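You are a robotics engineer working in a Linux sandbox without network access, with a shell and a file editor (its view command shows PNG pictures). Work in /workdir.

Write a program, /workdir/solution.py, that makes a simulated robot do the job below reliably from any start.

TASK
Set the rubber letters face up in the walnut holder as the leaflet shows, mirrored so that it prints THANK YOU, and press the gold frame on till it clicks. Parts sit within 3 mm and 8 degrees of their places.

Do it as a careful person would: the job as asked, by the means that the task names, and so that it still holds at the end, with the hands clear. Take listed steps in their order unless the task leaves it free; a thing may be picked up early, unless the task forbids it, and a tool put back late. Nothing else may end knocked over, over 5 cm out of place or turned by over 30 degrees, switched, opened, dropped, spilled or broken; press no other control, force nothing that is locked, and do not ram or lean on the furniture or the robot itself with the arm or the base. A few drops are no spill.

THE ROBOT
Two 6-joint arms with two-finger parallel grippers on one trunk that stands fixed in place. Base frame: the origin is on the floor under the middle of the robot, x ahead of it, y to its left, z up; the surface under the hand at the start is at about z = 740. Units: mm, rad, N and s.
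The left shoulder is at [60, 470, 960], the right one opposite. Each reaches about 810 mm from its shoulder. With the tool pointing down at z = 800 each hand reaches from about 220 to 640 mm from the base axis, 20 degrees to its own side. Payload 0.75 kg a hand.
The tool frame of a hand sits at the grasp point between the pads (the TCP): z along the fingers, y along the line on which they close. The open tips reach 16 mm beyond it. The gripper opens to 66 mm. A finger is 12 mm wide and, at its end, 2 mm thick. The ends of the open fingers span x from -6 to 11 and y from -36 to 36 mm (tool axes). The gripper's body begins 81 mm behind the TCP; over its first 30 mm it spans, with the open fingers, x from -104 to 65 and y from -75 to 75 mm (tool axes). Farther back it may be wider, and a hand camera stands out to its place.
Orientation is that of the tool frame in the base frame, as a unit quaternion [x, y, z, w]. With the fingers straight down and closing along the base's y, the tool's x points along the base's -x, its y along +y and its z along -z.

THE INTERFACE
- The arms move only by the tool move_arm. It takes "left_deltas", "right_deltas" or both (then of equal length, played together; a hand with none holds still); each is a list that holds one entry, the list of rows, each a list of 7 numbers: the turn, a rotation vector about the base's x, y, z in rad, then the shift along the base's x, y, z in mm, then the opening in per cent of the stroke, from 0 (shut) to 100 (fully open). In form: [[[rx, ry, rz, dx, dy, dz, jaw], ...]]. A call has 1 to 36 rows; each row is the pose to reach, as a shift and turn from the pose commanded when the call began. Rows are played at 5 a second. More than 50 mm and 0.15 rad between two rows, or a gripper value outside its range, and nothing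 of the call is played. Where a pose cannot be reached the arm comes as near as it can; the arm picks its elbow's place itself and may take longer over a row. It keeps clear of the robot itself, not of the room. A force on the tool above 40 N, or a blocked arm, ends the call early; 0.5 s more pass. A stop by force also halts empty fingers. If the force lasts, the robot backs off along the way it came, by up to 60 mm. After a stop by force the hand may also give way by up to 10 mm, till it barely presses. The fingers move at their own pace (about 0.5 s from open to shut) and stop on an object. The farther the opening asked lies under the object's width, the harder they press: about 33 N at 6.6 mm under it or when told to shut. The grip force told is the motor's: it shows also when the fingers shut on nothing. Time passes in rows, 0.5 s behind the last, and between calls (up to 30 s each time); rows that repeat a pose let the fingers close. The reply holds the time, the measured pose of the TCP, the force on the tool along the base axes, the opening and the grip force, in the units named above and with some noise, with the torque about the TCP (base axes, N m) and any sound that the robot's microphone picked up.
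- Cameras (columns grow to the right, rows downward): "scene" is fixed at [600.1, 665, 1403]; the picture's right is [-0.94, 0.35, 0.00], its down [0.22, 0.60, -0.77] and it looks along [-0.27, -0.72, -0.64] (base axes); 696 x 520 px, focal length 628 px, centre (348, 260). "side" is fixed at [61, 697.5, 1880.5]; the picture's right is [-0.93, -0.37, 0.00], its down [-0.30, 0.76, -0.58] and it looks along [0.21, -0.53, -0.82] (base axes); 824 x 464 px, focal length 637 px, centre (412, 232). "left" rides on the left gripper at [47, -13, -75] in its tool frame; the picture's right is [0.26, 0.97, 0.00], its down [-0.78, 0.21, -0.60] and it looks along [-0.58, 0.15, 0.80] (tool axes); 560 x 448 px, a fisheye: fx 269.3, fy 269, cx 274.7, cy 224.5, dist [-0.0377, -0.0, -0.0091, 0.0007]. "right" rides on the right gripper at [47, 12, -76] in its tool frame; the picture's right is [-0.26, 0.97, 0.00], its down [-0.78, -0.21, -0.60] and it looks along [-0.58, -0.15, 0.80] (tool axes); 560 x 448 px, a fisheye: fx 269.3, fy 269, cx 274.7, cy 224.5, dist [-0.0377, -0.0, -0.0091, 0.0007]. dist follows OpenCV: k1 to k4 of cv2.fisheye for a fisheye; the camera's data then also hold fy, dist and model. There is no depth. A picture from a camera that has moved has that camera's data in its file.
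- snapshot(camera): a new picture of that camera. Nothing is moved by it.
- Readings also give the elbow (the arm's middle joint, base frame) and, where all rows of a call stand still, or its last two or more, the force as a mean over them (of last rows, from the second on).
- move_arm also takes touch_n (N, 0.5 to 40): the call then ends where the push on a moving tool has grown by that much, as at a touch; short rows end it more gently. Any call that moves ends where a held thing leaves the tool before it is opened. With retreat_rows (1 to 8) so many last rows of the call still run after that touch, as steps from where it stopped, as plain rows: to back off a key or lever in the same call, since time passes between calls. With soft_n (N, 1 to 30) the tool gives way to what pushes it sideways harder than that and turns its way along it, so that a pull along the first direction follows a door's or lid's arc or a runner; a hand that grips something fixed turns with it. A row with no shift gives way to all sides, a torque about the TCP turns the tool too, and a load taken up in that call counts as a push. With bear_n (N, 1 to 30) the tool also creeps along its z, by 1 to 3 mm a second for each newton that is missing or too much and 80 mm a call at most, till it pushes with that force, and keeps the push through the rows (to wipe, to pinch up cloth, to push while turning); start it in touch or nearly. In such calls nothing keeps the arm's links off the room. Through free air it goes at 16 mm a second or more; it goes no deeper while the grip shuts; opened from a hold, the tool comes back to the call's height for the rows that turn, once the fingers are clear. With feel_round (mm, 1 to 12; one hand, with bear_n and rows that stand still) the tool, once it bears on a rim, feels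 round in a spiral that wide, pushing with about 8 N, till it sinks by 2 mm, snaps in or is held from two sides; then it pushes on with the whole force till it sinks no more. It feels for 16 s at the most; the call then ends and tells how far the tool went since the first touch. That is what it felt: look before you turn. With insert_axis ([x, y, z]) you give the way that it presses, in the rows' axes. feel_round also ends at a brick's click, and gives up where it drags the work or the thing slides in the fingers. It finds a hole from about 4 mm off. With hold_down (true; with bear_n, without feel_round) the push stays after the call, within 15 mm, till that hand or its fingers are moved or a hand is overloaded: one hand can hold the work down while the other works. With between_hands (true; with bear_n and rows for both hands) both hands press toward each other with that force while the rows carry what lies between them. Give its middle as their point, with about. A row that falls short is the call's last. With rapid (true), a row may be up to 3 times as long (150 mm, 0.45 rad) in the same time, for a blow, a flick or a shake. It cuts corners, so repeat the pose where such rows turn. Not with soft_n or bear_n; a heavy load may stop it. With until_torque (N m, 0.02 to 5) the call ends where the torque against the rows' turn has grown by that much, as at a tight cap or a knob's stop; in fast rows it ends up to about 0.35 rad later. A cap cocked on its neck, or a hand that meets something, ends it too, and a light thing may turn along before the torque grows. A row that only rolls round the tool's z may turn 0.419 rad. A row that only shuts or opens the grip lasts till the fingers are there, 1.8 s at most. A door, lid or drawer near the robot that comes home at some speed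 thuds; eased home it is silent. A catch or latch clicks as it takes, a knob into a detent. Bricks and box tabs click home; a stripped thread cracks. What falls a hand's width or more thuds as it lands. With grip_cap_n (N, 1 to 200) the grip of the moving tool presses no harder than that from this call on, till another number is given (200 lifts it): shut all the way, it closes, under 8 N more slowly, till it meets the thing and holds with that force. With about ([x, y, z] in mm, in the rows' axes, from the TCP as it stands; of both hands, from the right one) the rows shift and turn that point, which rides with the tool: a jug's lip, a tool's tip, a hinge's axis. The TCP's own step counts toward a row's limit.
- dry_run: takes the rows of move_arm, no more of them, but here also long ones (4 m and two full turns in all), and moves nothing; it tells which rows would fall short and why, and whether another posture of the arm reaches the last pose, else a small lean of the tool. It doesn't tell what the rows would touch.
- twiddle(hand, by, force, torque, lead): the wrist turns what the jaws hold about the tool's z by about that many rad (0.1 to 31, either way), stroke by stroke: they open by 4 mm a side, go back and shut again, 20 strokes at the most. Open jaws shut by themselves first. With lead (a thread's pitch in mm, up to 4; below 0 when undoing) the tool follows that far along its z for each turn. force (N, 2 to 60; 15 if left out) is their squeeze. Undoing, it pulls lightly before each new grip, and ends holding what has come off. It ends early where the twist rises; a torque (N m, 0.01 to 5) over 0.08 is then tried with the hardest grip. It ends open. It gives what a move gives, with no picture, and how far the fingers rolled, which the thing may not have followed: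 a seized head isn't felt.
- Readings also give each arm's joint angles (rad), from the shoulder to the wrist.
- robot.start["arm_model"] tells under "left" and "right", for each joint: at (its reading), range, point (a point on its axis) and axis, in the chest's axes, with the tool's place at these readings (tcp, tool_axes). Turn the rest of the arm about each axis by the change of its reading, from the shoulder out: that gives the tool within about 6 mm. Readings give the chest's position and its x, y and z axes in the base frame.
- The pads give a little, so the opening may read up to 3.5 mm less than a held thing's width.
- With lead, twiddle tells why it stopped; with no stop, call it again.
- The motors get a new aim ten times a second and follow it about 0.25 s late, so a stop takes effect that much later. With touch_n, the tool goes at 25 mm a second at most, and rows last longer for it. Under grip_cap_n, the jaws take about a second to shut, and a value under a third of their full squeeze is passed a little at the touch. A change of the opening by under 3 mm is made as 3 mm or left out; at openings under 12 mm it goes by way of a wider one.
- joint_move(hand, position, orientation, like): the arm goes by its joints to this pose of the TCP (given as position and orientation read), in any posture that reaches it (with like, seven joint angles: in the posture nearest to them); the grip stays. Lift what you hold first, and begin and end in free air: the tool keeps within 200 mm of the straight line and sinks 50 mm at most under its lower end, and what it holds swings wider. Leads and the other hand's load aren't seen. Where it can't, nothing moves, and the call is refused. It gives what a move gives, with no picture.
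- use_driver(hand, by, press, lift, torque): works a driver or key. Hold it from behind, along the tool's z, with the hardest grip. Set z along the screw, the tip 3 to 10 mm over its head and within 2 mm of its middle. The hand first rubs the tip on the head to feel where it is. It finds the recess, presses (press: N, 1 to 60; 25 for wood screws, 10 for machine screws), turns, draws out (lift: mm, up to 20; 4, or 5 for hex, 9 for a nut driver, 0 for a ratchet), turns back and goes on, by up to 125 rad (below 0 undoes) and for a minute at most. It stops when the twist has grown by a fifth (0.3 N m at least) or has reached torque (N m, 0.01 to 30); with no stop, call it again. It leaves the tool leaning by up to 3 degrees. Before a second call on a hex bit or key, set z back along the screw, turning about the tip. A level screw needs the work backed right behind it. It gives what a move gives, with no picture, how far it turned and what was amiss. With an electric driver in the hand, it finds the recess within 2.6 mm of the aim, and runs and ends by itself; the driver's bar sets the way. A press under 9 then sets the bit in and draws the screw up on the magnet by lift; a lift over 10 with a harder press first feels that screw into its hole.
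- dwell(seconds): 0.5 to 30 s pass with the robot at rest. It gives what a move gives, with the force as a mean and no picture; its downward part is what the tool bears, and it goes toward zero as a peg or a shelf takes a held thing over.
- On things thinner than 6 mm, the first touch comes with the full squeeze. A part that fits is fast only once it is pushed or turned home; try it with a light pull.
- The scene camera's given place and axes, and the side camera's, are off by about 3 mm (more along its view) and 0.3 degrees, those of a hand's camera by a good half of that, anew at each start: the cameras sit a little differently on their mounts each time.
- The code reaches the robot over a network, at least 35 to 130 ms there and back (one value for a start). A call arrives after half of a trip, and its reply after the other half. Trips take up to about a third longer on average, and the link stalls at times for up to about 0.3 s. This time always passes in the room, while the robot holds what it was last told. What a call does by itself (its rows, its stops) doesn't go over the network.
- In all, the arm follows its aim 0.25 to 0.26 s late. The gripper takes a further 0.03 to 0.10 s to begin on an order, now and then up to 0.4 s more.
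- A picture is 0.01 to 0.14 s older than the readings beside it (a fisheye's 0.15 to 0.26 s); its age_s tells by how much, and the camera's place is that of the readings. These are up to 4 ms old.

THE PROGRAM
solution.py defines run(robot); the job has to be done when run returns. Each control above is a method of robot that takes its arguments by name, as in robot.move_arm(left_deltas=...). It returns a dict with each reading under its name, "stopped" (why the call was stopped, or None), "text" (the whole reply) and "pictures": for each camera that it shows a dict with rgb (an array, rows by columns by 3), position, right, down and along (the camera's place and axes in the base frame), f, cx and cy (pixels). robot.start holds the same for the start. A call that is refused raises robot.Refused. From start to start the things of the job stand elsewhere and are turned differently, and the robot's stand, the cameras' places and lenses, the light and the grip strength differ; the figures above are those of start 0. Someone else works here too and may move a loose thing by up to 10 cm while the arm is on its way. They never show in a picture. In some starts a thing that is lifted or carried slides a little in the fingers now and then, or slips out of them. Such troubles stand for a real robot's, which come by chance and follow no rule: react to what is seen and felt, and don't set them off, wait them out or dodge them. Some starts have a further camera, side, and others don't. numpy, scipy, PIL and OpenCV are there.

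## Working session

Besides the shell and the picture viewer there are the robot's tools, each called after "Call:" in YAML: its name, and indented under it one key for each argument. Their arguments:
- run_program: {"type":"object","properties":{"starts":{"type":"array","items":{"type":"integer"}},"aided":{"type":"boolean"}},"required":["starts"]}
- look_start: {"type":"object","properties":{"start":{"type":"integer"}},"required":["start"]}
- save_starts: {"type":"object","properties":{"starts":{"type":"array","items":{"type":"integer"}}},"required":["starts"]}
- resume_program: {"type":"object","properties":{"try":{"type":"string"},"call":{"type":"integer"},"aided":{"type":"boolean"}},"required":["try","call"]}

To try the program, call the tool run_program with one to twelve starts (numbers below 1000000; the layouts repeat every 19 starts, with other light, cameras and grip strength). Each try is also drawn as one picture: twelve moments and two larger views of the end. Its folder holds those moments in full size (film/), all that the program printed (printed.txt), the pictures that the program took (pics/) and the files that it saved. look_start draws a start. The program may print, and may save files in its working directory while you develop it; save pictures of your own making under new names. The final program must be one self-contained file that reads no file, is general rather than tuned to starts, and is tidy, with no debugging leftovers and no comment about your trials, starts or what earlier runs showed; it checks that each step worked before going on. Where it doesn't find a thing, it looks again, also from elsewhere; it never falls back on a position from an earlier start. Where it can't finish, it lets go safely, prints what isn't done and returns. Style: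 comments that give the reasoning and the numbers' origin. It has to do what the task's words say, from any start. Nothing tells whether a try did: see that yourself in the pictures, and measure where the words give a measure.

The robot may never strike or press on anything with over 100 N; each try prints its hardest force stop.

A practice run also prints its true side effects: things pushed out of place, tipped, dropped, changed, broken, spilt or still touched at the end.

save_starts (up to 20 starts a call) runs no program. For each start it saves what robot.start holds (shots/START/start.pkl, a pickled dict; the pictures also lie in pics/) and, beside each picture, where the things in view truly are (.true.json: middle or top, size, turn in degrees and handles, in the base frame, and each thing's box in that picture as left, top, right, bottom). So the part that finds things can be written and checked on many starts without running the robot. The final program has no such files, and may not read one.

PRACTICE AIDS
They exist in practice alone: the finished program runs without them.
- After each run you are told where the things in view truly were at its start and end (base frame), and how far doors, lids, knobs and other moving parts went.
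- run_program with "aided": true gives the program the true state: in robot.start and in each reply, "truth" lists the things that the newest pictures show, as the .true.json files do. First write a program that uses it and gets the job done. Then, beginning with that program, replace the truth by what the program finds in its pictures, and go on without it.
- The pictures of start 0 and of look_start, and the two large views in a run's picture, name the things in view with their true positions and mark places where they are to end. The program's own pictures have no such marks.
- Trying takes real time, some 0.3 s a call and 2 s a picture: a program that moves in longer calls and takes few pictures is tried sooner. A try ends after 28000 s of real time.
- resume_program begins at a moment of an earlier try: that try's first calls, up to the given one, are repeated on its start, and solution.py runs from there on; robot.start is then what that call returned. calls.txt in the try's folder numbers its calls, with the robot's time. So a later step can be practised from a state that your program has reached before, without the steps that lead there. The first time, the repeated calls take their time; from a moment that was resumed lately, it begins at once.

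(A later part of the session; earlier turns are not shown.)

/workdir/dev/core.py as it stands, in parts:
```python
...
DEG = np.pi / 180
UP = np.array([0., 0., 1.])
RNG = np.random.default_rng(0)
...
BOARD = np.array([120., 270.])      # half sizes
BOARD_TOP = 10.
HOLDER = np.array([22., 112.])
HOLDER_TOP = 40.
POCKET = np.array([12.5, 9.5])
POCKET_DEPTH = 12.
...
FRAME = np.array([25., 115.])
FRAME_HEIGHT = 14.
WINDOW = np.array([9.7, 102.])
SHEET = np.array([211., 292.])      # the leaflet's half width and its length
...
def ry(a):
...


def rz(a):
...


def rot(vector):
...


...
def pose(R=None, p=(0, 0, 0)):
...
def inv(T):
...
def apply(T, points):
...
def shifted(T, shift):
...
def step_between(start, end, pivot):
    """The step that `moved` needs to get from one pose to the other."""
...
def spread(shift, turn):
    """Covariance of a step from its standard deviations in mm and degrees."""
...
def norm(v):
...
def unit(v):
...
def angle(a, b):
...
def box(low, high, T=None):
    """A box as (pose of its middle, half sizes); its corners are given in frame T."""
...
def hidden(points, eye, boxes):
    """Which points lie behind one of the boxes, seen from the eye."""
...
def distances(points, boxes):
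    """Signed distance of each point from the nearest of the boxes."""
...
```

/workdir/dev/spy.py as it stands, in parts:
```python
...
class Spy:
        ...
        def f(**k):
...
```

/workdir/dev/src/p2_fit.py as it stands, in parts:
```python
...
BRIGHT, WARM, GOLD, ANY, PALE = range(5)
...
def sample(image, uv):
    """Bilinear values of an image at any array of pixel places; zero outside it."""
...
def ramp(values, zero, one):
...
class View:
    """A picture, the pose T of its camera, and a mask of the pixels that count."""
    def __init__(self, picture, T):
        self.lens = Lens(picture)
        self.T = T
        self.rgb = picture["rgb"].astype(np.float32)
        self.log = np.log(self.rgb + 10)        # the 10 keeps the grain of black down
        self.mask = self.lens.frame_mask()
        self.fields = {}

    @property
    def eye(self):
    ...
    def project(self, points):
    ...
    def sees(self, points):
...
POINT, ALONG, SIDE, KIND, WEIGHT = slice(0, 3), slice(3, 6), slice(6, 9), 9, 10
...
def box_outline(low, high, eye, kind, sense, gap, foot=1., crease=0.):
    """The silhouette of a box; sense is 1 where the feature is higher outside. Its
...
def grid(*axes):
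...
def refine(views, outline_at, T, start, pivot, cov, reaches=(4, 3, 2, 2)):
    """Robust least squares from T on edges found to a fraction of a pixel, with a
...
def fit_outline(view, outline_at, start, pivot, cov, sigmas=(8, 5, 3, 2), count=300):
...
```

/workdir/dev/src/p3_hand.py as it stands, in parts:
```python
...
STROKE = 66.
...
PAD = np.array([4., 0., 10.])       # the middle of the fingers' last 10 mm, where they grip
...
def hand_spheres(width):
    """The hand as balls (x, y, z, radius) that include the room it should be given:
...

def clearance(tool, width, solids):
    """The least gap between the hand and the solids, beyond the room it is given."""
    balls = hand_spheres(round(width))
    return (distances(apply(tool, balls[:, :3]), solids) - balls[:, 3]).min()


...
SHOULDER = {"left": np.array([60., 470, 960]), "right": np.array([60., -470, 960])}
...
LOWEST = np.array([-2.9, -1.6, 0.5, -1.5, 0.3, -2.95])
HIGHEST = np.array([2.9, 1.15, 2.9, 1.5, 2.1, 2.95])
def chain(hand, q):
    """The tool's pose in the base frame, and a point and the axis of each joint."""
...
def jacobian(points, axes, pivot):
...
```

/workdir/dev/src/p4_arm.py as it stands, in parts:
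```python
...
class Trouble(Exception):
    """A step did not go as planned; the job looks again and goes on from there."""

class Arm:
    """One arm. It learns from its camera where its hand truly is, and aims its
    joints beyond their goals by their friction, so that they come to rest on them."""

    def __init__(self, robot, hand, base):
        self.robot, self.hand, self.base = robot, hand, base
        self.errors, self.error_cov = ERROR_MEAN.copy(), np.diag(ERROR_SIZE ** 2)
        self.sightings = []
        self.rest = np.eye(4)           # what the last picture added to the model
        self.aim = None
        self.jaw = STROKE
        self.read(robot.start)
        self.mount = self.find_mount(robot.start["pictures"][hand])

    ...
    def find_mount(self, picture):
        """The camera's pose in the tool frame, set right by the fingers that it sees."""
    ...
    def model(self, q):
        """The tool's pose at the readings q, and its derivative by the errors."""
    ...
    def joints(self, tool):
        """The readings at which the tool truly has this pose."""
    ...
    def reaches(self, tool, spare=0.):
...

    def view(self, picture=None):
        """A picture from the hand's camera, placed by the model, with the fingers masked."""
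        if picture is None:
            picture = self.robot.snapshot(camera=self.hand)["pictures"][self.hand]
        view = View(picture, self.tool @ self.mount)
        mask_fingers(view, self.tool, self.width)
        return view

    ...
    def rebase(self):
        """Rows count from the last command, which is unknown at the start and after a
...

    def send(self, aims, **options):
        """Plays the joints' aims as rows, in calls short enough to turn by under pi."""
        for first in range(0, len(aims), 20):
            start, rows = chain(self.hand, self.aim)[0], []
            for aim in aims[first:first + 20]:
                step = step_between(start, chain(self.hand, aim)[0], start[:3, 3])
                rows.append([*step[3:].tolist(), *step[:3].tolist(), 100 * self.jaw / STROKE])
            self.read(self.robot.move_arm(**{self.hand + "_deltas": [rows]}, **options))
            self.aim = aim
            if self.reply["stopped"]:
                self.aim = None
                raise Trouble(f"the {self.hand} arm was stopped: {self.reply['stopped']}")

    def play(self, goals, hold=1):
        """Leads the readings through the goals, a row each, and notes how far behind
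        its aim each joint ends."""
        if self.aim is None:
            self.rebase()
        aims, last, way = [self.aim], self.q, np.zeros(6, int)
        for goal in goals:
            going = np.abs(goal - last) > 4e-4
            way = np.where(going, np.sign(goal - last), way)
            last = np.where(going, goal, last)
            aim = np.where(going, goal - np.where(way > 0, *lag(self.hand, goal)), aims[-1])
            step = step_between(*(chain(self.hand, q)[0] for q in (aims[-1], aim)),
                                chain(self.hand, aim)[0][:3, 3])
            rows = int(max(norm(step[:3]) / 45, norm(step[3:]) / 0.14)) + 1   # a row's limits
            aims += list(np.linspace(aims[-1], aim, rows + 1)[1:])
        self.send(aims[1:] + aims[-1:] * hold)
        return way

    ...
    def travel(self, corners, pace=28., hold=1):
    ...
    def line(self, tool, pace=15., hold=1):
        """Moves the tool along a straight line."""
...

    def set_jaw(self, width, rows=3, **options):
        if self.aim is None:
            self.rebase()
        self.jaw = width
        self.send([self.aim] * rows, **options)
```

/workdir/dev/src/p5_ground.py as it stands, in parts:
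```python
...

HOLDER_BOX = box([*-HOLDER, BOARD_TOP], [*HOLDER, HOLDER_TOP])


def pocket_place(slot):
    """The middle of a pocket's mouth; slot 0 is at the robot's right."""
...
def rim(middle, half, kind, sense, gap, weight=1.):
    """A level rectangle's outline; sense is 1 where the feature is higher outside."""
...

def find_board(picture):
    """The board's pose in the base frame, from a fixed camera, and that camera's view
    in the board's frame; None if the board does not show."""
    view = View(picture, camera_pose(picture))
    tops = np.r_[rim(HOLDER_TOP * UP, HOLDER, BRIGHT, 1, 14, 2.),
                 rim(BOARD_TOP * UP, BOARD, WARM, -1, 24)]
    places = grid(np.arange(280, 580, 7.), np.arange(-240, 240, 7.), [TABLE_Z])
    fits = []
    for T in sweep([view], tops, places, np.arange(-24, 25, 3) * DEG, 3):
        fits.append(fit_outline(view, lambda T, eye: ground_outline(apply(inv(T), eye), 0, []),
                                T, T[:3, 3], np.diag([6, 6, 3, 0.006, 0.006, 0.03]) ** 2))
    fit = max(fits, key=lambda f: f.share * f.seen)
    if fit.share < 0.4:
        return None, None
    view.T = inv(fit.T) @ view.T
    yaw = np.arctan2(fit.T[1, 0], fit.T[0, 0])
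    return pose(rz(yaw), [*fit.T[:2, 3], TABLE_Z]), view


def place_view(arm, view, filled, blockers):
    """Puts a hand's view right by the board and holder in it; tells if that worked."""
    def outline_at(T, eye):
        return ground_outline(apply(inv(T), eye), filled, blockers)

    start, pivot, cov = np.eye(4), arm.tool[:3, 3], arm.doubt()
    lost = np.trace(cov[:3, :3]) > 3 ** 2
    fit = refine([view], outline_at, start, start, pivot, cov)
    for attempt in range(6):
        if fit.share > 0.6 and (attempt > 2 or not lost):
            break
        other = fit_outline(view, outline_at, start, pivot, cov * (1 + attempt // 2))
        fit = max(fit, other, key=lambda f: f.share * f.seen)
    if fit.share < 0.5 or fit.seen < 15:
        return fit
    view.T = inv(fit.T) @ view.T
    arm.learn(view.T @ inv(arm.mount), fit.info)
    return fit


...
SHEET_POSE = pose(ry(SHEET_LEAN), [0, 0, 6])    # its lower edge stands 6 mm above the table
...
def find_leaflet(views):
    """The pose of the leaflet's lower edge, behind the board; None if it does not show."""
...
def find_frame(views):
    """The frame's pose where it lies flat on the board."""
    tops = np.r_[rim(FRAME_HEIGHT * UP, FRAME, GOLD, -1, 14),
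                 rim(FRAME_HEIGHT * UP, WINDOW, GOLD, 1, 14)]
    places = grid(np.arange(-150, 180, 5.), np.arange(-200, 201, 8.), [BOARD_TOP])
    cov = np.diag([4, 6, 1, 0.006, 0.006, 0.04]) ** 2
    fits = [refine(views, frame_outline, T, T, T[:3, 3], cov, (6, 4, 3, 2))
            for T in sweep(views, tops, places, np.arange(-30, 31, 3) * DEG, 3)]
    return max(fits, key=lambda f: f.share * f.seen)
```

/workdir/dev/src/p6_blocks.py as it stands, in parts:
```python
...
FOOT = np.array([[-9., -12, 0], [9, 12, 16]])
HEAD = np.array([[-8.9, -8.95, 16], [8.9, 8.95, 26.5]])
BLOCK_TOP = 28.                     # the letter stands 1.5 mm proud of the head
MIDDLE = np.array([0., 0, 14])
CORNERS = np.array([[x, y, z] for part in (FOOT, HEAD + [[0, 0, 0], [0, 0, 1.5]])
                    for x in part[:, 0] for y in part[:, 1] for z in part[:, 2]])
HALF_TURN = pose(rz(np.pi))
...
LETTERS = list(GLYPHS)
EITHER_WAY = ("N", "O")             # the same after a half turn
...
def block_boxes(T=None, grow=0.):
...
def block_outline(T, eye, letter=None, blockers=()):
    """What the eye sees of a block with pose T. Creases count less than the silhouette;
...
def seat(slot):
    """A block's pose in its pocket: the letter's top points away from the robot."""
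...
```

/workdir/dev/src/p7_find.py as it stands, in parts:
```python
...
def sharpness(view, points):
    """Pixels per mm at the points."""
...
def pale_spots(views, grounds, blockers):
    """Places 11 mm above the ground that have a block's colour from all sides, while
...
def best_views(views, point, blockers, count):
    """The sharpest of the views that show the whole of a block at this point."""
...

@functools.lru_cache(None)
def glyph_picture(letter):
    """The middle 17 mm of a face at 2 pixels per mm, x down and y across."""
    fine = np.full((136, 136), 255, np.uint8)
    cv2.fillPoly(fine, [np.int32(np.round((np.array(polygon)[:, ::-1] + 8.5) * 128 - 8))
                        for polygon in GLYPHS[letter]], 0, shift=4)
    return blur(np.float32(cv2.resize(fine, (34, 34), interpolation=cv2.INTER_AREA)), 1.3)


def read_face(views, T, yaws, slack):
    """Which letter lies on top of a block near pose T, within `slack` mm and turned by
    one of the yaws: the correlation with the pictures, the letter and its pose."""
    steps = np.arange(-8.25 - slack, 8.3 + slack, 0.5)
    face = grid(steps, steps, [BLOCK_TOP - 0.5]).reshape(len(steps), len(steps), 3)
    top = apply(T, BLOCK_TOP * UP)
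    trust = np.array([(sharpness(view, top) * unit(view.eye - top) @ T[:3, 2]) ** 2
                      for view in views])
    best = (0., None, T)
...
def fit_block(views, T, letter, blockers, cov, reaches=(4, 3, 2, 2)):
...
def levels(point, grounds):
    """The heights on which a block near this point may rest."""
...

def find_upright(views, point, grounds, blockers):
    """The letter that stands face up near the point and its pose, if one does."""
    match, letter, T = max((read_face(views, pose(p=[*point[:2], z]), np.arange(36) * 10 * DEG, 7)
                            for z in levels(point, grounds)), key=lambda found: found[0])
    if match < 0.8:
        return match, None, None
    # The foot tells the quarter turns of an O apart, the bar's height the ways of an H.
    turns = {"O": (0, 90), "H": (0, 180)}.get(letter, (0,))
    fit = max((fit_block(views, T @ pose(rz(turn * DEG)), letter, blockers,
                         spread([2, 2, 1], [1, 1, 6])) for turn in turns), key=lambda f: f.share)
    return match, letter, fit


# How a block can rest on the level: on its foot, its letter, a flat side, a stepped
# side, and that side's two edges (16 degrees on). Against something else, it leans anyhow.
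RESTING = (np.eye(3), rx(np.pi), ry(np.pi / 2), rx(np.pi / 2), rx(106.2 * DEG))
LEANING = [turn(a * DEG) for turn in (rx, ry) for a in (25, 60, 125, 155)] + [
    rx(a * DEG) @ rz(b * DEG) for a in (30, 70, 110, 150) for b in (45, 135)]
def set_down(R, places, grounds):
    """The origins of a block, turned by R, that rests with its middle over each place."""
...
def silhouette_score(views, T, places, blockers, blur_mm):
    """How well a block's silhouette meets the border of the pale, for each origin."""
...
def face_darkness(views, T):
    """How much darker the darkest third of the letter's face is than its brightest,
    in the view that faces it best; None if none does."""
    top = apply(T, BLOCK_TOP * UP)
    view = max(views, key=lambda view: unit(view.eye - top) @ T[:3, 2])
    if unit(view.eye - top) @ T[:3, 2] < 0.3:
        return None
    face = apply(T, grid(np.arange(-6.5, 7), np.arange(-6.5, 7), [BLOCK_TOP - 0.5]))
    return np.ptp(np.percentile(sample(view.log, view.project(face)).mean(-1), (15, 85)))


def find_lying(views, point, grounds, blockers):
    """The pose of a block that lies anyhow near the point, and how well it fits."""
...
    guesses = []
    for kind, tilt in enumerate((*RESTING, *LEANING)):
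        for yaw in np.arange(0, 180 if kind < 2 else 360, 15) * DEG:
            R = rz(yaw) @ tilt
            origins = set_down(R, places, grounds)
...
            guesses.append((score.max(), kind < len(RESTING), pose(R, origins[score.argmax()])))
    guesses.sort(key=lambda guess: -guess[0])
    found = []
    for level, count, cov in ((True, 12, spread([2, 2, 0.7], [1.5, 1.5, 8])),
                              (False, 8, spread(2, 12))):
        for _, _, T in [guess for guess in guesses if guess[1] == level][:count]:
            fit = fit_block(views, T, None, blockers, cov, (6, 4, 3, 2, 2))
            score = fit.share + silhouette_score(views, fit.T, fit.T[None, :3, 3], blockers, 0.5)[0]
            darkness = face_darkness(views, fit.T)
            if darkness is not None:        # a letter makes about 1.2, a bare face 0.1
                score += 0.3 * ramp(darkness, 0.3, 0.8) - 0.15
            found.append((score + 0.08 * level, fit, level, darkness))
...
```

View /tmp/t.png

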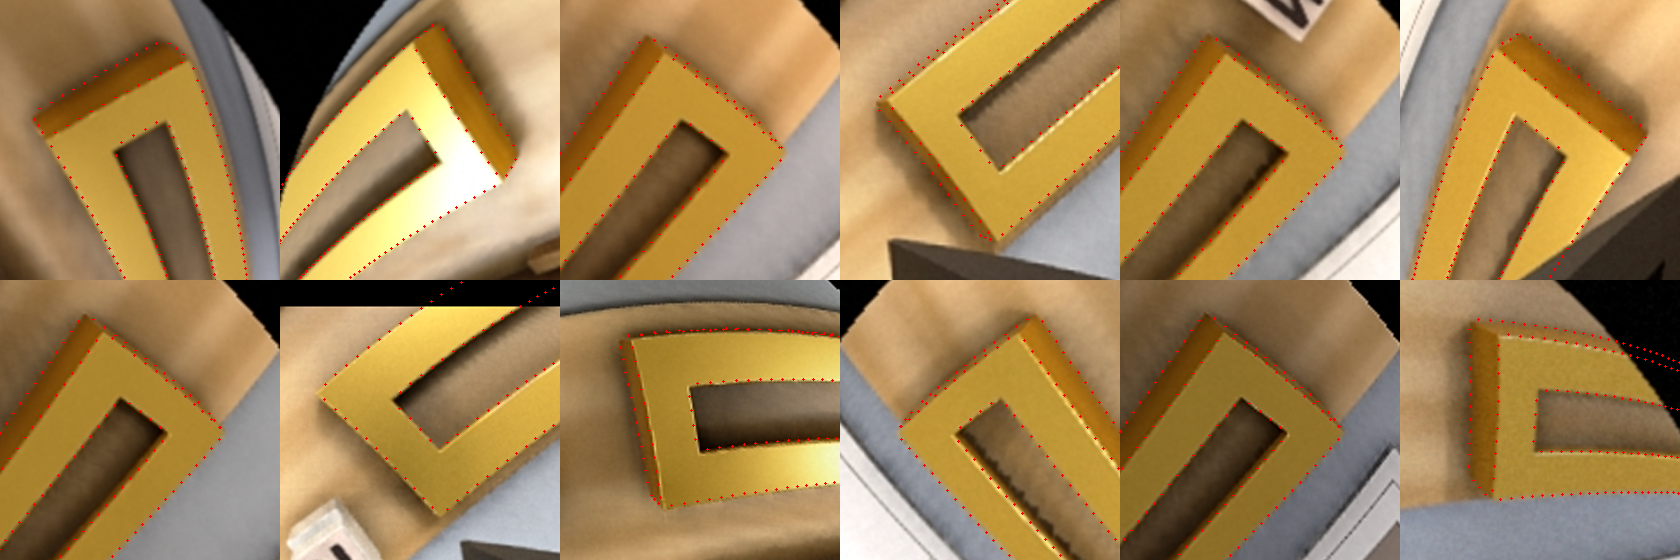

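```bash
cd /workdir/dev; python3 - <<'E'
# ---- ground: empty slots as a tuple, frame as boxes
p='src/p5_ground.py'; s=open(p).read()
s=s.replace('''HOLDER_BOX = box([*-HOLDER, BOARD_TOP], [*HOLDER, HOLDER_TOP])
''','''BOARD_BOX = box([*-BOARD, 0], [*BOARD, BOARD_TOP])
HOLDER_BOX = box([*-HOLDER, BOARD_TOP], [*HOLDER, HOLDER_TOP])
''')
a=s.index('@functools.lru_cache(None)\ndef pocket_rims'); b=s.index('def find_board')
s=s[:a]+'''@functools.lru_cache(None)
def pocket_rim(slot):
    """An empty pocket is darker than the walnut round it."""
    return rim(pocket_place(slot), POCKET, BRIGHT, 1, 4, 0.7)


def ground_outline(eye, seated=(), blockers=()):
    """Board, holder and the letters in it as seen from the eye. Shadows blur foot edges."""
    outline = np.concatenate([
        box_outline([*-HOLDER, BOARD_TOP], [*HOLDER, HOLDER_TOP], eye, BRIGHT, 1, 4, 0.3, 0.5),
        box_outline([*-BOARD, 0], [*BOARD, BOARD_TOP], eye, WARM, -1, 8, 0.3),
        *(seated_face(slot) if slot in seated else pocket_rim(slot) for slot in range(9))])
    blockers = [(HOLDER_BOX[0], HOLDER_BOX[1] - 0.1), *blockers]
    return outline[~hidden(outline[:, POINT], eye, blockers)]


'''+s[b:]
s=s.replace("ground_outline(apply(inv(T), eye), 0, []),","ground_outline(apply(inv(T), eye)),")
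s=s.replace("def place_view(arm, view, filled, blockers):","def place_view(arm, view, seated, blockers):").replace("ground_outline(apply(inv(T), eye), filled, blockers)","ground_outline(apply(inv(T), eye), seated, blockers)")
s=s.replace("if fit.share < 0.5 or fit.seen < 15:","if fit.share < 0.45 or fit.seen < 15:")
s=s.replace('''    fit = max(fits, key=lambda f: f.share * f.seen)
    return fit


def frame_outline''','''    fit = max(fits, key=lambda f: f.share * f.seen)
    return fit.T if fit.share > 0.5 else None


def frame_boxes(T, grow=0.):
    """The frame's two rails and its two ends, each as a plate and a skirt."""
    (x, y), (u, v), top = FRAME + grow, WINDOW - grow, FRAME_HEIGHT + grow
    parts = (([u, -y, top - 3], [x, y, top]), ([x - 3, -y, -grow], [x, y, top]),
             ([-x, v, top - 3], [x, y, top]), ([-x, y - 3, -grow], [x, y, top]))
    return [box(low, high, side) for side in (T, T @ pose(rz(np.pi))) for low, high in parts]


def frame_outline''')
s=s.replace('''"""The frame's pose where it lies flat on the board."""''','''"""The best fit of the frame, lying flat on the board."""''')
open(p,'w').write(s)

p='src/p6_blocks.py'; s=open(p).read()
s+='''

@functools.lru_cache(None)
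def seated_face(slot):
    """The rim of a seated block's face; it has play, so it counts less than a pocket."""
    return rim(apply(seat(slot), HEAD[1, 2] * UP), HEAD[1, :2], ANY, 1, 4, 0.4)
'''
open(p,'w').write(s)

p='src/p7_find.py'; s=open(p).read()
a=s.index('def find_upright'); b=s.index('# How a block can rest')
s=s[:a]+'''class Block:
    """A loose block: its pose, and its letter or None while that has not been read."""

    def __init__(self, T, letter):
        self.T, self.letter = T, letter

    @property
    def middle(self):
        return apply(self.T, MIDDLE)


def find_upright(views, point, grounds, blockers):
    """The block that stands face up near the point, if one does. The right letter
    correlates by about 0.9, anything else by 0.7 at the most."""
    match, letter, T = max((read_face(views, pose(p=[*point[:2], z]), np.arange(36) * 10 * DEG, 7)
                            for z in levels(point, grounds)), key=lambda found: found[0])
    if match < 0.8:
        return None
    # Only the foot tells how an O is turned, and the bar's height which way an H is.
    turns = {"O": range(0, 180, 15), "H": (0, 180)}.get(letter, (0,))
    fit = max((fit_block(views, T @ pose(rz(turn * DEG)), letter, blockers,
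                         spread([2, 2, 1], [1, 1, 6])) for turn in turns), key=lambda f: f.share)
    return Block(fit.T, letter) if fit.share > 0.5 else None


'''+s[b:]
a=s.index('def find_lying')
s=s[:a]+'''def judge(views, T, blockers):
    """How well a block with this pose explains the views: 1 or more if it is right.
    Each view may be a millimetre off, so the outline settles in each by itself."""
    score = 0
    for view in views:
        fit = fit_block([view], T, None, blockers, spread(0.8, 0.7), (4, 2, 2))
        score += fit.share + silhouette_score([view], fit.T, fit.T[None, :3, 3], blockers, 0.5)[0]
    darkness = face_darkness(views, T)      # a letter makes about 1.2, a bare face 0.1
    return score / len(views) + (0 if darkness is None else 0.3 * ramp(darkness, 0.3, 0.8) - 0.15)


def find_lying(views, point, grounds, blockers):
    """The block that lies anyhow near the point, and how well it fits."""
    places = point + grid(np.arange(-14, 15, 3.5), np.arange(-14, 15, 3.5), [0])
    found = []
    for tilts, count, cov, bonus in ((RESTING, 12, spread([2, 2, 0.7], [1.5, 1.5, 8]), 0.08),
                                     (LEANING, 8, spread(2, 12), 0.)):
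        guesses = []
        for R in (rz(yaw * DEG) @ tilt for tilt in tilts for yaw in range(0, 360, 15)):
            origins = set_down(R, places, grounds)
            score = silhouette_score(views, pose(R, np.median(origins, 0)), origins, blockers, 1.4)
            guesses.append((score.max(), pose(R, origins[score.argmax()])))
        for _, T in sorted(guesses, key=lambda guess: -guess[0])[:count]:
            T = fit_block(views, T, None, blockers, cov, (6, 4, 3, 2, 2)).T
            found.append((judge(views, T, blockers) + bonus, T))
    score, T = max(found, key=lambda pair: pair[0])
    facing = [view for view in views if unit(view.eye - T[:3, 3]) @ T[:3, 2] > 0.55]
    if facing:
        match, letter, read = read_face(facing, T, (0, np.pi), 2)
        if match > 0.8:
            T = fit_block(views, T @ pose(inv(T)[:3, :3] @ read[:3, :3]), letter, blockers,
                          spread(1.5, 3)).T
            return Block(T, letter if T[2, 2] > 0.5 else None), score
    return Block(T, None), score
'''
open(p,'w').write(s)

p='src/p4_arm.py'; s=open(p).read()
s=s.replace('''        self.mount = self.find_mount(robot.start["pictures"][hand])''','''        self.mount = self.find_mount(snapshot(robot, hand))''')
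s=s.replace('''class Arm:''','''def snapshot(robot, camera):
    return robot.snapshot(camera=camera)["pictures"][camera]


class Arm:''')
s=s.replace('''    def view(self, picture=None):
        """A picture from the hand's camera, placed by the model, with the fingers masked."""
        if picture is None:
            picture = self.robot.snapshot(camera=self.hand)["pictures"][self.hand]
        view = View(picture, self.tool @ self.mount)''','''    def view(self):
        """A picture from the hand's camera, placed by the model, with the fingers masked."""
        view = View(snapshot(self.robot, self.hand), self.tool @ self.mount)''')
a=s.index('    def send(self'); b=s.index('    def play(self')
s=s[:a]+'''    def send(self, aims, **options):
        """Plays the joints' aims as rows, 36 to a call unless it would turn by over pi."""
        while aims:
            start, rows = chain(self.hand, self.aim)[0], []
            for aim in aims[:36]:
                step = step_between(start, chain(self.hand, aim)[0], start[:3, 3])
                rows.append([*step[3:].tolist(), *step[:3].tolist(), 100 * self.jaw / STROKE])
                if norm(step[3:]) > 2.8:
                    break
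            self.read(self.robot.move_arm(**{self.hand + "_deltas": [rows]}, **options))
            self.aim, aims = aim, aims[len(rows):]
            if self.reply["stopped"]:
                self.aim = None
                raise Trouble(f"the {self.hand} arm was stopped: {self.reply['stopped']}")

'''+s[b:]
a=s.index('    def set_jaw')
s=s[:a]+'''    def wrist_turn(self, point, shift):
        """The turn of the wrist alone that shifts a point of the tool sideways. The wrist
        has the least friction, and 1 mm costs it only 0.3 degrees of lean."""
        T, points, axes = chain(self.hand, self.q + self.errors[:6])
        J = jacobian(points, axes, apply(T, point))[:, 3:]
        wanted = np.r_[self.base[:3, :3].T @ [*shift[:2], 0], 0, 0, 0]
        weight = np.array([1, 1, 0.1, 10, 10, 100])     # mm count little up, turns little
        return np.r_[0, 0, 0, np.linalg.lstsq(J * weight[:, None], wanted * weight, rcond=None)[0]]

    def trim(self, point, goal, tolerance=0.25):
        """Brings a point of the tool over the goal, by the wrist."""
        for _ in range(3):
            miss = (goal - apply(self.tool, point))[:2]
            if norm(miss) < tolerance:
                break
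            self.play([self.q + self.wrist_turn(point, miss)], hold=0)

    def set_jaw(self, width):
        """Opens or shuts the fingers and waits until they are at rest."""
        if self.aim is None:
            self.rebase()
        self.jaw = width
        for _ in range(4):
            before = self.width
            self.send([self.aim] * 2)
            if abs(self.width - width) < 1.5 or abs(self.width - before) < 0.4:
                break
'''
open(p,'w').write(s)

p='src/p3_hand.py'; s=open(p).read()
s=s.replace('''def clearance(tool, width, solids):
    """The least gap between the hand and the solids, beyond the room it is given."""
    balls = hand_spheres(round(width))
''','''def clearance(tool, width, solids, load=np.zeros((0, 4))):
    """The least gap between the solids and the hand with its load, beyond their room."""
    balls = np.r_[hand_spheres(round(width)), load]
''')
open(p,'w').write(s)
E
cat > src/p8_scene.py <<'E'
# ---------------------------------------------------------------- what is where

# The table, the cleats round the holder, and room for the heap of cloth at the right.
FIXTURES = [box([-400, -900, -50], [600, 900, 0]), BOARD_BOX, HOLDER_BOX,
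            box([-31, -122, BOARD_TOP], [31, 122, 18]),
            box([-130, -600, 0], [170, -350, 40]), box([-110, -600, 0], [150, -395, 90])]
FRAME_SEAT = pose(p=[0, 0, 32])     # its 2 mm plate lies on the blocks' shoulders


class Scene:
    """The things on the table, as last seen."""

    def __init__(self):
        self.leaflet = None
        self.frame = None
        self.seated = set()
        self.blocks = []
        self.doubtful = []          # pale spots that no block has explained

    def sheet(self):
        """The leaflet; until it has been seen, a wall as near as it could stand."""
        if self.leaflet is None:
            return box([0, -500, 0], [20, 500, SHEET[1]], shifted(SHEET_POSE, [140, 0, 0]))
        return box([0, -SHEET[0], -6], [20, *SHEET], self.leaflet @ SHEET_POSE)

    def frame_box(self):
        return [] if self.frame is None else [box([*-FRAME, 0], [*FRAME, FRAME_HEIGHT], self.frame)]

    def grounds(self):
        return [BOARD_BOX, HOLDER_BOX] + self.frame_box()

    def things(self, without=None, grow=0.):
        """Boxes of all that stands on board and table, but for one block."""
        boxes = [self.sheet()] + ([] if self.frame is None else frame_boxes(self.frame, grow))
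        for slot in self.seated:
            boxes += block_boxes(seat(slot), min(grow, -0.1))
        for block in self.blocks:
            if block is not without:
                boxes += block_boxes(block.T, grow)
        return boxes

    def blockers(self, without=None):
        return [HOLDER_BOX] + self.things(without, 1.)

    def solids(self, without=None):
        return FIXTURES + self.things(without)

    def block(self, letter):
        return next((block for block in self.blocks if block.letter == letter), None)

    def is_seated(self, views, slot):
        """Whether the right letter sits in this pocket, the right way round and home:
        within half of what the task allows. None if no view shows the pocket."""
        T, letter = seat(slot), LETTERS[slot]
        top = apply(T, BLOCK_TOP * UP)
        views = sorted((view for view in views if view.sees(top + grid([-8, 8], [-8, 8], [0])).all()
                        and unit(view.eye - top)[2] > 0.5), key=lambda v: -sharpness(v, top))[:3]
        if not views:
            return None
        match, read, face = read_face(views, T, np.arange(4) * np.pi / 2, 2.5)
        if match < 0.75 or read != letter:
            return False
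        if letter not in EITHER_WAY + ("H",) and face[:3, 0] @ T[:3, 0] < 0.5:
            return False
        others = [b for s in self.seated if s != slot for b in block_boxes(seat(s))]
        blockers = [HOLDER_BOX] + others + ([] if self.frame is None else frame_boxes(self.frame))
        fit = fit_block(views, T, letter, blockers, spread([1, 1, 3], 3))
        miss = step_between(T, fit.T, apply(T, MIDDLE))
        return fit.share > 0.4 and norm(miss[:3]) < 2.5 and norm(miss[3:]) < 5 * DEG

    def add(self, block):
        """Enters a block; another one with its letter or at its place was an older sight."""
        self.blocks = [other for other in self.blocks if norm(other.middle - block.middle) > 15
                       and (other.letter is None or other.letter != block.letter)] + [block]

    def examine(self, views, point, count=3):
        """Enters the block that the views show near the point, if there is one."""
        grounds, blockers = self.grounds(), self.blockers()
        views = best_views(views, point, blockers, count)
        if not views:
            return None
        block = find_upright(views, point, grounds, blockers)
        if block is None:
            block, score = find_lying(views, point, grounds, blockers)
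            if score < 0.88:
                return None
        self.add(block)
        return block

    def rebuild(self, views):
        """Finds everything anew in a set of views."""
        self.blocks, self.doubtful = [], []
        middle = sorted(views, key=lambda view: norm(view.eye[:2] - [85, 0]))[:4]
        if self.leaflet is None:
            self.leaflet = find_leaflet(views[::2])
        self.frame = self.locate_frame(middle)
        self.seated = {slot for slot in range(9) if self.is_seated(views, slot)}
        grounds, blockers = self.grounds(), self.blockers()
        for point, _ in pale_spots(views, grounds, blockers):
            near = best_views(views, point, blockers, 3)
            if near and self.is_open(point):
                block = find_upright(near, point, grounds, blockers)
                if block and self.block(block.letter) is None:
                    self.add(block)
        # The rest, with the upright blocks out of the picture.
        for point, _ in pale_spots(views, grounds, self.blockers())[:8]:
            if len(self.blocks) + len(self.seated) < 9 and self.is_open(point):
                if self.examine(views, point) is None:
                    self.doubtful.append(point)

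    def is_open(self, point):
        """Whether there is room at the point for a block that is not yet known."""
        return distances(point[None], self.things())[0] > 7

    def locate_frame(self, views):
        """The frame's pose: where it was, on the holder, or else anywhere on the board."""
        starts = [shifted(FRAME_SEAT, UP * z) for z in (0, 6, 12)]
        starts += [] if self.frame is None else [self.frame]
        fit = max((refine(views, frame_outline, T, T, T[:3, 3], spread(3, 2), (6, 4, 3, 2))
                   for T in starts), key=lambda f: f.share)
        if fit.share < 0.6:
            fit = max(fit, find_frame(views), key=lambda f: f.share)
        return fit.T if fit.share > 0.5 else None
E
cat > src/p9_plan.py <<'E'
# ---------------------------------------------------------------- planning

DOWN = np.diag([-1., 1, -1])        # the tool pointing straight down
TIPS = np.array([[-1, 0, 15.7], [10, 0, 15.7]])
HOVER = 28.                         # the hand looks from this far above a grip
MOST_TILT = 56 * DEG                # beyond it, the gripper's body meets the table


class Grip:
    """A way to hold a thing: the tool's pose in the thing's frame, and the width held.
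    The fingers close along `across`, tilted about it from the thing's own downward."""

    def __init__(self, across, side, tilt, point, width):
        z, y = rot(np.multiply(across, tilt)) @ -UP, np.multiply(across, side)
        R = np.c_[np.cross(y, z), y, z]
        self.tool = pose(R, point - R @ PAD - 2 * z)    # the tips pass the point by 3.7 mm
        self.tilt, self.width = abs(tilt), width
        self.opening = min(width + 14, STROKE)


def head_grip(side, tilt):
    """Only the head, across the holder, can be held while a block goes into its pocket.
    The tips stay 2 mm above the foot's shoulders."""
    grip = Grip([0, 1, 0], side, tilt, np.zeros(3), 18.)
    grip.tool[2, 3] += FOOT[1, 2] + 2 - apply(grip.tool, TIPS)[:, 2].min()
    return grip


HEAD_GRIPS = [head_grip(side, tilt * DEG) for side in (1, -1) for tilt in range(-48, 49, 8)]
BLOCK_GRIPS = HEAD_GRIPS + [
    Grip(across, side, tilt * DEG, height * UP, width)
    for across, height, width in (([1, 0, 0], 14, 18.), ([0, 1, 0], 9, 24.))
    for side in (1, -1) for tilt in range(-180, 180, 9)]


def back_way(tool):
    """The way up that is square to the fingers' closing line."""
    return unit(UP - tool[2, 1] * tool[:3, 1])


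def effort(arm, tool, opening, solids, squeeze=0.):
    """How awkward a tool pose is for the arm; infinite if it cannot come down onto it."""
    tilt = np.arccos(np.clip(-tool[2, 2], -1, 1))
    above = shifted(tool, back_way(tool) * HOVER)
    if tilt > MOST_TILT or not (arm.reaches(tool, 0.05) and arm.reaches(above, 0.03)):
        return np.inf
    gap = clearance(tool, opening, solids) + squeeze
    if gap < 0 or clearance(above, opening, solids) + squeeze < 0:
        return np.inf
    q = arm.joints(tool)
    return ((tilt / 0.7) ** 2 + ramp(gap, 3, 0) + ramp(q[2], 0.9, 0.5) + ramp(q[4], 0.7, 0.3)
            + ramp(abs(q[5]), 2.5, 3) + ramp(abs(q[3]), 1, 1.5))


class Hop:
    """One pick and place: the arm, its grip, and the pose that the thing is to get."""

    def __init__(self, cost, arm, grip, target, final):
        self.cost, self.arm, self.grip, self.target, self.final = cost, arm, grip, target, final


def cheapest(hops):
    hop = min(hops, key=lambda hop: hop.cost, default=None)
    return hop if hop and hop.cost < np.inf else None


class Planner:
    """Finds the next hop for a block. Chance has a small say in the costs, so that a
    hop that failed is not simply repeated."""

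    def __init__(self, scene, arms, block, squeeze=0.):
        self.scene, self.arms, self.block, self.squeeze = scene, arms, block, squeeze
        self.solids = scene.solids(block)
        self.holds = sorted(self.ways_to_hold(block.T, BLOCK_GRIPS), key=lambda hold: hold[0])

    def effort(self, arm, T, grip):
        return effort(arm, T @ grip.tool, grip.opening, self.solids, self.squeeze)

    def ways_to_hold(self, T, grips):
        ways = [(self.effort(arm, T, grip) + 0.2 * RNG.random(), arm, grip)
                for arm in self.arms for grip in grips]
        return [way for way in ways if way[0] < np.inf]

    @functools.cached_property
    def seatings(self):
        """The ways in which the block can be held in its pocket; they count double."""
        T = seat(LETTERS.index(self.block.letter))
        return [Hop(2 * cost, arm, grip, target, True)
                for target in ([T, T @ HALF_TURN] if self.block.letter in EITHER_WAY else [T])
                for cost, arm, grip in self.ways_to_hold(target, HEAD_GRIPS)]

    def direct(self, T):
        return cheapest(Hop(hop.cost + self.effort(hop.arm, T, hop.grip), hop.arm, hop.grip,
                            hop.target, True) for hop in self.seatings)

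    def free_spots(self, count=6):
        """Free places on the board, best where both arms reach: midway between them."""
        middle = self.arms[0].base[1, 3]
        spots = grid([-92., -72, -56], np.arange(-240., 241, 20), [BOARD_TOP])
        room = distances(spots + 10 * UP, [HOLDER_BOX] + self.scene.things(self.block))
        cost = (np.abs(spots[:, 1] - middle) / 60 + (spots[:, 0] + 92) / 60
                + 2 * ramp(room, 45, 25) + 0.2 * RNG.random(len(spots)))
        chosen = []
        for i in np.argsort(cost):
            if room[i] > 25 and all(norm(spots[i] - spot) > 35 for _, spot in chosen):
                chosen.append((cost[i], spots[i]))
        return chosen[:count] + chosen[count::3]

    def via(self, tilts, onward):
        """The best hop to a free spot, to rest there with one of these tilts; `onward`
        tells what it costs to go on from such a pose. Let go with a lean of up to 18
        degrees, half of what would tip it over, a block rocks into its rest."""
        best = None
        for spot_cost, spot in self.free_spots():
            for R in (rz(yaw * DEG) @ tilt for tilt in tilts for yaw in range(0, 360, 30)):
                options = [(cost + (lean / 14) ** 2 + (angle(-UP, leaning @ grip.tool[:3, 2]) / 0.7) ** 2,
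                            cost + (lean / 14) ** 2, arm, grip, leaning)
                           for cost, arm, grip in self.holds if abs(R[2] @ grip.tool[:3, 1]) < 0.1
                           for lean in (0, -9, 9, -18, 18)
                           for leaning in [R @ rot(grip.tool[:3, 1] * lean * DEG)]]
                rest = None
                for least, cost, arm, grip, leaning in sorted(options, key=lambda o: o[0])[:40]:
                    if best and spot_cost + least + (rest or 0) > best.cost:
                        break
                    T = pose(leaning, set_down(leaning, spot[None], [BOARD_BOX])[0])
                    cost += self.effort(arm, T, grip)
                    if cost < np.inf:
                        if rest is None:
                            rest = onward(pose(R, set_down(R, spot[None], [BOARD_BOX])[0]))
                        best = cheapest([Hop(spot_cost + cost + rest, arm, grip, T, False),
                                         *([best] if best else [])])
                        if rest == np.inf:
                            break
        return best

    def next_hop(self):
        """Into the pocket if that can be done; else onto a spot from which it can; else
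        upright to where both arms reach; else onto its side, its letter toward an arm."""
        def to_pocket(T):
            hop = self.direct(T)
            return hop.cost if hop else np.inf

        def to_upright(T):
            return min((way[0] for way in self.ways_to_hold(
                T, [grip for grip in BLOCK_GRIPS if 35 * DEG < grip.tilt < 50 * DEG])), default=np.inf)

        hop = None
        if self.block.letter:
            hop = self.direct(self.block.T)
            if hop is None or hop.cost > 4:
                other = self.via(RESTING[:1], to_pocket)
                if other and (hop is None or other.cost + 2 < hop.cost):
                    hop = other
        return (hop or self.via(RESTING[:1], lambda T: 0) or self.via(RESTING[2:4], to_upright))


def viewpoints(arm, point, distance, solids):
    """Tool poses whose camera has the point at this distance, just above the fingers
    in its picture, each with the direction in which it sees the point."""
    ray = arm.mount[:3, :3] @ [0, -np.sin(22 * DEG), np.cos(22 * DEG)]
    found = []
    for R in (rz(yaw * DEG) @ ry(tilt * DEG) @ DOWN
              for yaw in range(0, 360, 15) for tilt in (0, -14, -28)):
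        tool = pose(R, point - R @ (ray * distance + arm.mount[:3, 3]))
        if arm.reaches(tool, 0.15) and clearance(tool, STROKE, solids) > 12:
            found.append((tool, R @ ray))
    return found
E
cat > src/pa_job.py <<'E'
# ---------------------------------------------------------------- the job

class Load:
    """What a hand holds: its pose in the tool frame, and its outline and boxes."""

    def __init__(self, pose_in_hand, grip, letter):
        self.G, self.grip, self.letter = pose_in_hand, grip, letter

    def balls(self):
        return np.r_[apply(self.G, MIDDLE), 26][None]

    def boxes(self, T):
        return block_boxes(T, 1.5)

    def outline(self, T, eye):
        return block_outline(T, eye, self.letter)


class Job:
    def __init__(self, robot):
        self.robot = robot
        self.scene = Scene()
        base = inv(self.locate_board())
        self.arms = [Arm(robot, hand, base) for hand in ("left", "right")]
        self.out = set(self.arms)       # the arms that are not parked
        self.load = None
        for arm in self.arms:
            self.look(arm)

    def locate_board(self):
        for camera in ("scene", "side", "left", "right"):
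            try:
                board = find_board(snapshot(self.robot, camera))
            except self.robot.Refused:
                continue
            if board is not None:
                return board
        raise Trouble("no camera shows the board")

    # ------------------------------------------------------------ moving and looking

    def go(self, arm, tool):
        """Takes the hand up, over and down to a pose, with the other arm out of the way."""
        for other in self.out - {arm}:
            self.park(other)
        self.out.add(arm)
        self.transit(arm, tool)

    def park(self, arm):
        side = 1 if arm.hand == "left" else -1
        self.transit(arm, arm.base @ pose(rz(-side * 0.5) @ DOWN, [290, 380 * side, 1000]))
        self.out.discard(arm)

    def transit(self, arm, tool):
        """Of ever higher ways, and then of ways nearer the robot, takes the first that is clear."""
        start, solids = arm.tool, self.scene.solids()
        load = self.load.balls() if self.load else np.zeros((0, 4))
        ways = []
        for back, height in ((0, 60), (0, 90), (0, 130), (60, 130), (120, 170), (180, 220)):
            ends = [shifted(T, UP * max(height - T[2, 3], 0)) for T in (start, tool)]
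            middle = [shifted(T, [-back, 0, 0]) for T in ends] if back else []
            corners = np.array([np.clip(arm.joints(T), LOWEST - 0.2, HIGHEST + 0.1)
                                for T in (ends[0], *middle, ends[1], tool)])
            steps = np.concatenate([np.linspace(a, b, 14)[1:] for a, b in
                                    zip(corners[:-2], corners[1:-1])])[:-1]
            gap = min(clearance(arm.model(q)[0], max(arm.jaw, arm.width), solids, load)
                      for q in steps)
            ways.append((gap, corners))
            if gap > 6:
                break
        corners = max(ways, key=lambda way: way[0])[1]
        arm.travel(np.r_[[arm.q], corners])
        if norm(arm.tool[:3, 3] - tool[:3, 3]) > 12:
            arm.aim = None
            raise Trouble(f"the {arm.hand} arm did not get where it was sent")

    def look(self, arm):
        view = arm.view()
        held = self.load.boxes(arm.tool @ self.load.G) if self.load else []
        view.placed = place_view(arm, view, self.scene.seated, self.scene.things(grow=1.5) + held)
        return view

    def look_from(self, arm, tool):
        arm.jaw = STROKE
        self.go(arm, tool)
        return self.look(arm)

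    def survey(self, jitter=0.):
        """Finds all things anew, from four viewpoints of each hand: its near corner, its
        far corner, the front of the holder, and outward over the holder's end."""
        views = []
        for arm in sorted(self.arms, key=lambda arm: arm not in self.out):
            side = np.array([1, 1 if arm.hand == "left" else -1, 1])
            for point, way in (([-80, 60, 10], [1, -1, -3]), ([-100, 235, 10], [1, -1, -4]),
                               ([70, 215, 10], [0, -1, -2]), ([10, 170, 10], [0.5, 1, -3])):
                point = side * point + jitter * RNG.normal(size=3) * [30, 30, 0]
                way = unit(side * way + jitter * RNG.normal(size=3))
                options = viewpoints(arm, point, 210, self.scene.solids())
                if options:
                    views.append(self.look_from(arm, max(options, key=lambda o: o[1] @ way)[0]))
        self.scene.rebuild([view for view in views if view.placed] or views)

    def look_round(self, point):
        """Three views of a point from the nearer arm, from ways as far apart as can be."""
        arm = min(self.arms, key=lambda arm: norm(apply(arm.base, SHOULDER[arm.hand]) - point))
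        options = viewpoints(arm, point, 150, self.scene.solids())
        views, ways = [], [-UP]
        for _ in range(3 if options else 0):
            tool, way = max(options, key=lambda o: min(angle(o[1], w) for w in ways)
                            + 0.1 * RNG.random())
            ways.append(way)
            views.append(self.look_from(arm, tool))
        return views

    def inspect(self, point, block=None):
        """Looks closely at a place and enters what lies there, instead of this block."""
        views = self.look_round(point)
        self.scene.blocks = [other for other in self.scene.blocks if other is not block]
        return self.scene.examine(views, point)

    # ------------------------------------------------------------ picking and placing

    def pick(self, block, arm, grip):
        """Takes a block, after a look from right above it."""
        tool = block.T @ grip.tool
        arm.jaw = grip.opening
        self.go(arm, shifted(tool, back_way(tool) * HOVER))
        view = self.look(arm)
        blockers = self.scene.blockers(block)
        fit = fit_outline(view, lambda T, eye: block_outline(T, eye, block.letter, blockers),
                          block.T, block.middle, spread([2.5, 2.5, 1], [2, 2, 4]), (5, 3, 2), 150)
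        inside = sample(view.pale, view.project(apply(fit.T, 0.6 * (CORNERS - MIDDLE) + MIDDLE)))
        if fit.share < 0.42 or inside.mean() < 0.3:
            raise Trouble("a block is not where it was")
        block.T = fit.T
        tool = block.T @ grip.tool
        arm.line(tool, pace=8)
        if abs(apply(inv(tool), apply(arm.tool, PAD)) - PAD).max() > 4:
            raise Trouble("the fingers did not get round a block")
        arm.trim(PAD, apply(tool, PAD), 0.8)
        in_hand = inv(arm.tool) @ block.T
        arm.set_jaw(0)
        self.scene.blocks.remove(block)
        self.load = Load(in_hand, grip, block.letter)
        if abs(arm.width + 1 - grip.width) > 2.5:       # the pads give about 1 mm
            raise Trouble("a block is not held as it should be")
        # The fingers have centred it and squared it up.
        square = rot(np.cross(in_hand[:3, :3] @ grip.tool[:3, 1], [0, 1, 0]))
        pad = apply(inv(in_hand), PAD)
        pad -= grip.tool[:3, 1] * (grip.tool[:3, 1] @ pad)
        self.load.G = pose(square @ in_hand[:3, :3], PAD - square @ in_hand[:3, :3] @ pad)

    def look_at_load(self, arm):
        """Looks where the hand is, and how its load sits in it: it can slide and turn
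        between the pads, but hardly across them."""
        load, view = self.load, self.look(arm)
        tool = arm.tool
        start, pivot, axes = tool @ load.G, apply(tool, PAD), np.kron(np.eye(2), tool[:3, :3])
        cov = axes @ spread([1.5, 0.7, 1.5], [1.5, 3, 1.5]) @ axes.T
        fit = refine([view], load.outline, start, start, pivot, cov)
        if fit.share < 0.6:
            cov = axes @ spread([4, 0.7, 4], [1.5, 12, 1.5]) @ axes.T
            fit = max(fit, fit_outline(view, load.outline, start, pivot, cov), key=lambda f: f.share)
        if fit.share < 0.4 or arm.width < load.grip.width - 4:
            raise Trouble("what was held does not show in the hand")
        load.G = inv(tool) @ fit.T
        return view

    def release(self, arm):
        """Opens the fingers and lifts them off; gives the pose at which the load was let go."""
        T = arm.tool @ self.load.G
        arm.set_jaw(self.load.grip.opening)
        self.load = None
        arm.line(shifted(arm.tool, back_way(arm.tool) * HOVER))
        return T

    def stage(self, arm, target):
        """Sets the held block down on the board, and sees how it has come to rest."""
        load = self.load
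        self.go(arm, shifted(target, HOVER * UP) @ inv(load.G))
        self.look_at_load(arm)
        # If it has turned in the fingers, the hand keeps its pose and the block its lean.
        R = arm.tool[:3, :3] @ load.G[:3, :3]
        middle = apply(target, MIDDLE)
        T = pose(R, set_down(R, middle[None], self.scene.grounds())[0])
        arm.line(T @ inv(load.G), pace=6)
        middle = apply(self.release(arm), MIDDLE)
        view = self.look(arm)
        block = self.scene.examine([view], middle) if target[2, 2] > 0.5 else None
        if block is None or block.letter is None:
            block = self.inspect(middle, block)
        if block is None:
            raise Trouble("a block that was set down does not show")

    def feed(self, arm, target, point, mouth):
        """Feeds the load into its place from above; `mouth` is its height over the
        target when it begins to enter. Tells whether it is in by 3 mm."""
        def height():
            return apply(arm.tool, point)[2] - apply(target, own)[2]

        own = apply(inv(self.load.G), point)
        arm.line(shifted(target, (mouth + 2.5) * UP) @ inv(self.load.G), pace=4)
        arm.trim(point, apply(target, own))
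        tool = shifted(arm.tool, (mouth - 5 - height()) * UP)
        arm.line(tool, pace=2)
        if height() > mouth - 2.5:
            # It stands on the rim, with the arm's spring on it: rub it round in a spiral.
            miss = apply(target, own) - apply(arm.tool, point)
            turns = np.linspace(0, 5 * np.pi, 20)
            spiral = (0.6 + turns / 11)[:, None] * np.c_[np.cos(turns), np.sin(turns)]
            q = np.r_[arm.joints(tool)[:3], arm.q[3:]]
            arm.play([q + arm.wrist_turn(point, miss[:2] + step) for step in [*spiral, 0]])
        return height() < mouth - 2.5

    def insert(self, arm, target):
        """Sets the held block into its pocket and checks that it sits there."""
        load, slot = self.load, LETTERS.index(self.load.letter)
        self.go(arm, shifted(target, (POCKET_DEPTH + 22) * UP) @ inv(load.G))
        self.look_at_load(arm)
        for attempt in range(6):
            arm.line(shifted(target, (POCKET_DEPTH + 8) * UP) @ inv(load.G), pace=6)
            self.look_at_load(arm)
            if self.feed(arm, target, load.G[:3, 3], POCKET_DEPTH):
                break
            arm.line(shifted(arm.tool, 16 * UP))
        else:
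            raise Trouble(f"{load.letter} does not go into its pocket")
        arm.line(shifted(arm.tool, (target - arm.tool @ load.G)[2, 3] * UP), pace=4)
        self.release(arm)
        self.scene.seated.add(slot)
        if not self.scene.is_seated([self.look(arm)], slot):
            raise Trouble(f"{load.letter} does not seem to sit right")

    def recover(self):
        """Frees the hands: a load is set down on the board, empty fingers rise."""
        for arm in self.out:
            if self.load and arm.width > 8:
                arm.line(shifted(arm.tool, 30 * UP))
                self.put_away(arm)
            else:
                self.load = None
                arm.set_jaw(min(max(arm.width + 8, arm.jaw), STROKE))
                arm.line(shifted(arm.tool, max(80 - arm.tool[2, 3], 0) * UP))

    def put_away(self, arm):
        """Lets the held block go just above a free spot, however it is turned."""
        load = self.load
        block = Block(arm.tool @ load.G, None)
        planner = Planner(self.scene, [arm], block)
        options = []
        for cost, spot in planner.free_spots():
            for yaw in range(0, 360, 30):
                R = rz(yaw * DEG) @ block.T[:3, :3]
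                tool = pose(R, set_down(R, spot[None], [BOARD_BOX])[0] + 2 * UP) @ inv(load.G)
                options.append((cost + effort(arm, tool, 38, planner.solids, 3), tool))
        cost, tool = min(options, key=lambda option: option[0])
        if cost < np.inf:
            self.go(arm, shifted(tool, HOVER * UP))
            arm.line(tool, pace=6)
        self.release(arm)

    # ------------------------------------------------------------ the steps

    def advance(self, slot):
        """Makes one hop toward getting this slot's letter into its pocket."""
        scene, letter = self.scene, LETTERS[slot]
        block = scene.block(letter) or scene.block(None)
        if block is None:
            while scene.doubtful:
                if self.inspect(scene.doubtful.pop(0)):
                    return
            raise Trouble(f"{letter} is nowhere to be seen")
        if block.T[2, 2] < 0.98 and not block.inspected:
            block = self.inspect(block.middle, block)
            if block:
                block.inspected = True
            return
        hop = (Planner(scene, self.arms, block).next_hop()
               or Planner(scene, self.arms, block, squeeze=2.5).next_hop())
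        if hop is None:
            raise Trouble("no grip fits a block")
        self.pick(block, hop.arm, hop.grip)
        (self.insert if hop.final else self.stage)(hop.arm, hop.target)

    def set_letters(self):
        self.survey()
        troubles = 0
        for _ in range(70):
            missing = sorted(set(range(9)) - self.scene.seated)
            if not missing:
                return True
            try:
                self.advance(missing[0])
            except Trouble as trouble:
                print(f"Looking again: {trouble}.")
                troubles += 1
                if troubles > 8:
                    return False
                self.recover()
                self.survey(jitter=0.5)
        return False
E
python3 - <<'E'
p='/workdir/dev/src/p5_ground.py'; s=open(p).read()
s=s.replace('''    """The board's pose in the base frame, from a fixed camera, and that camera's view
    in the board's frame; None if the board does not show."""''','''    """The board's pose in the base frame; None if the picture does not show it."""''')
s=s.replace('''        return None, None
    view.T = inv(fit.T) @ view.T
''','''        return None
''').replace("TABLE_Z]), view","TABLE_Z])")
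s=s.replace('''fit.seen < 15:
        return fit
''','''fit.seen < 15:
        return False
''').replace('''fit.info)
    return fit
''','''fit.info)
    return True
''')
open(p,'w').write(s)
p='/workdir/dev/src/p7_find.py'; s=open(p).read()
s=s.replace("        self.T, self.letter = T, letter\n","        self.T, self.letter = T, letter\n        self.inspected = False      # from close by, from three sides\n")
open(p,'w').write(s)
p='/workdir/dev/src/p2_fit.py'; s=open(p).read()
s=s.replace("        self.fields = {}\n","        self.placed = False         # whether the board in it has confirmed T\n        self.fields = {}\n")
open(p,'w').write(s)
E
python3 build.py; python3 - <<'E'
from data import *
R=rz(0)@ry(-28*DEG)@DOWN; print(R[:,2], R@[47,0,-75])
E
```

```text
[ 0.47  0.   -0.88] [-76.71   0.    44.16]
```

```bash
cd /workdir; ls runs/007_start4 runs/007_start4/pics | head -24; head -8 runs/007_start4/calls.txt | cut -c1-200; cat runs/007_start4/pics/$(ls runs/007_start4/pics | grep -v true | grep json | sed -n 5p) | tr -d ' \n' | cut -c1-600; df -h /workdir | tail -1; du -sh runs
```

```text
runs/007_start4:
calls.txt
film
film.png
log.pkl
out.txt
pics
printed.txt
solution.py

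runs/007_start4/pics:
000_left.json
000_left.png
000_right.json
000_right.png
000_scene.json
000_scene.png
000_side.json
000_side.png
008_left.json
008_left.png
010_left.json
010_left.png
014_left.json
1 1.2 s joint_move
2 4.5 s move_arm
3 5.5 s joint_move
4 8.1 s move_arm
5 12.6 s move_arm
6 12.7 s snapshot
7 16.0 s move_arm
8 16.1 s snapshot
{"position":[264.8,38.5,980.0],"right":[0.0302,0.9992,0.0237],"down":[0.8082,-0.0384,0.5876],"along":[0.5881,0.0014,-0.8087],"f":269.3,"cx":274.7,"cy":224.5,"fy":269.0,"dist":[-0.0377,-0.0,-0.0091,0.0007],"model":"fisheye","age_s":0.207}
/dev/vda        252G  2.4G   79G   3% /
884M	runs
```

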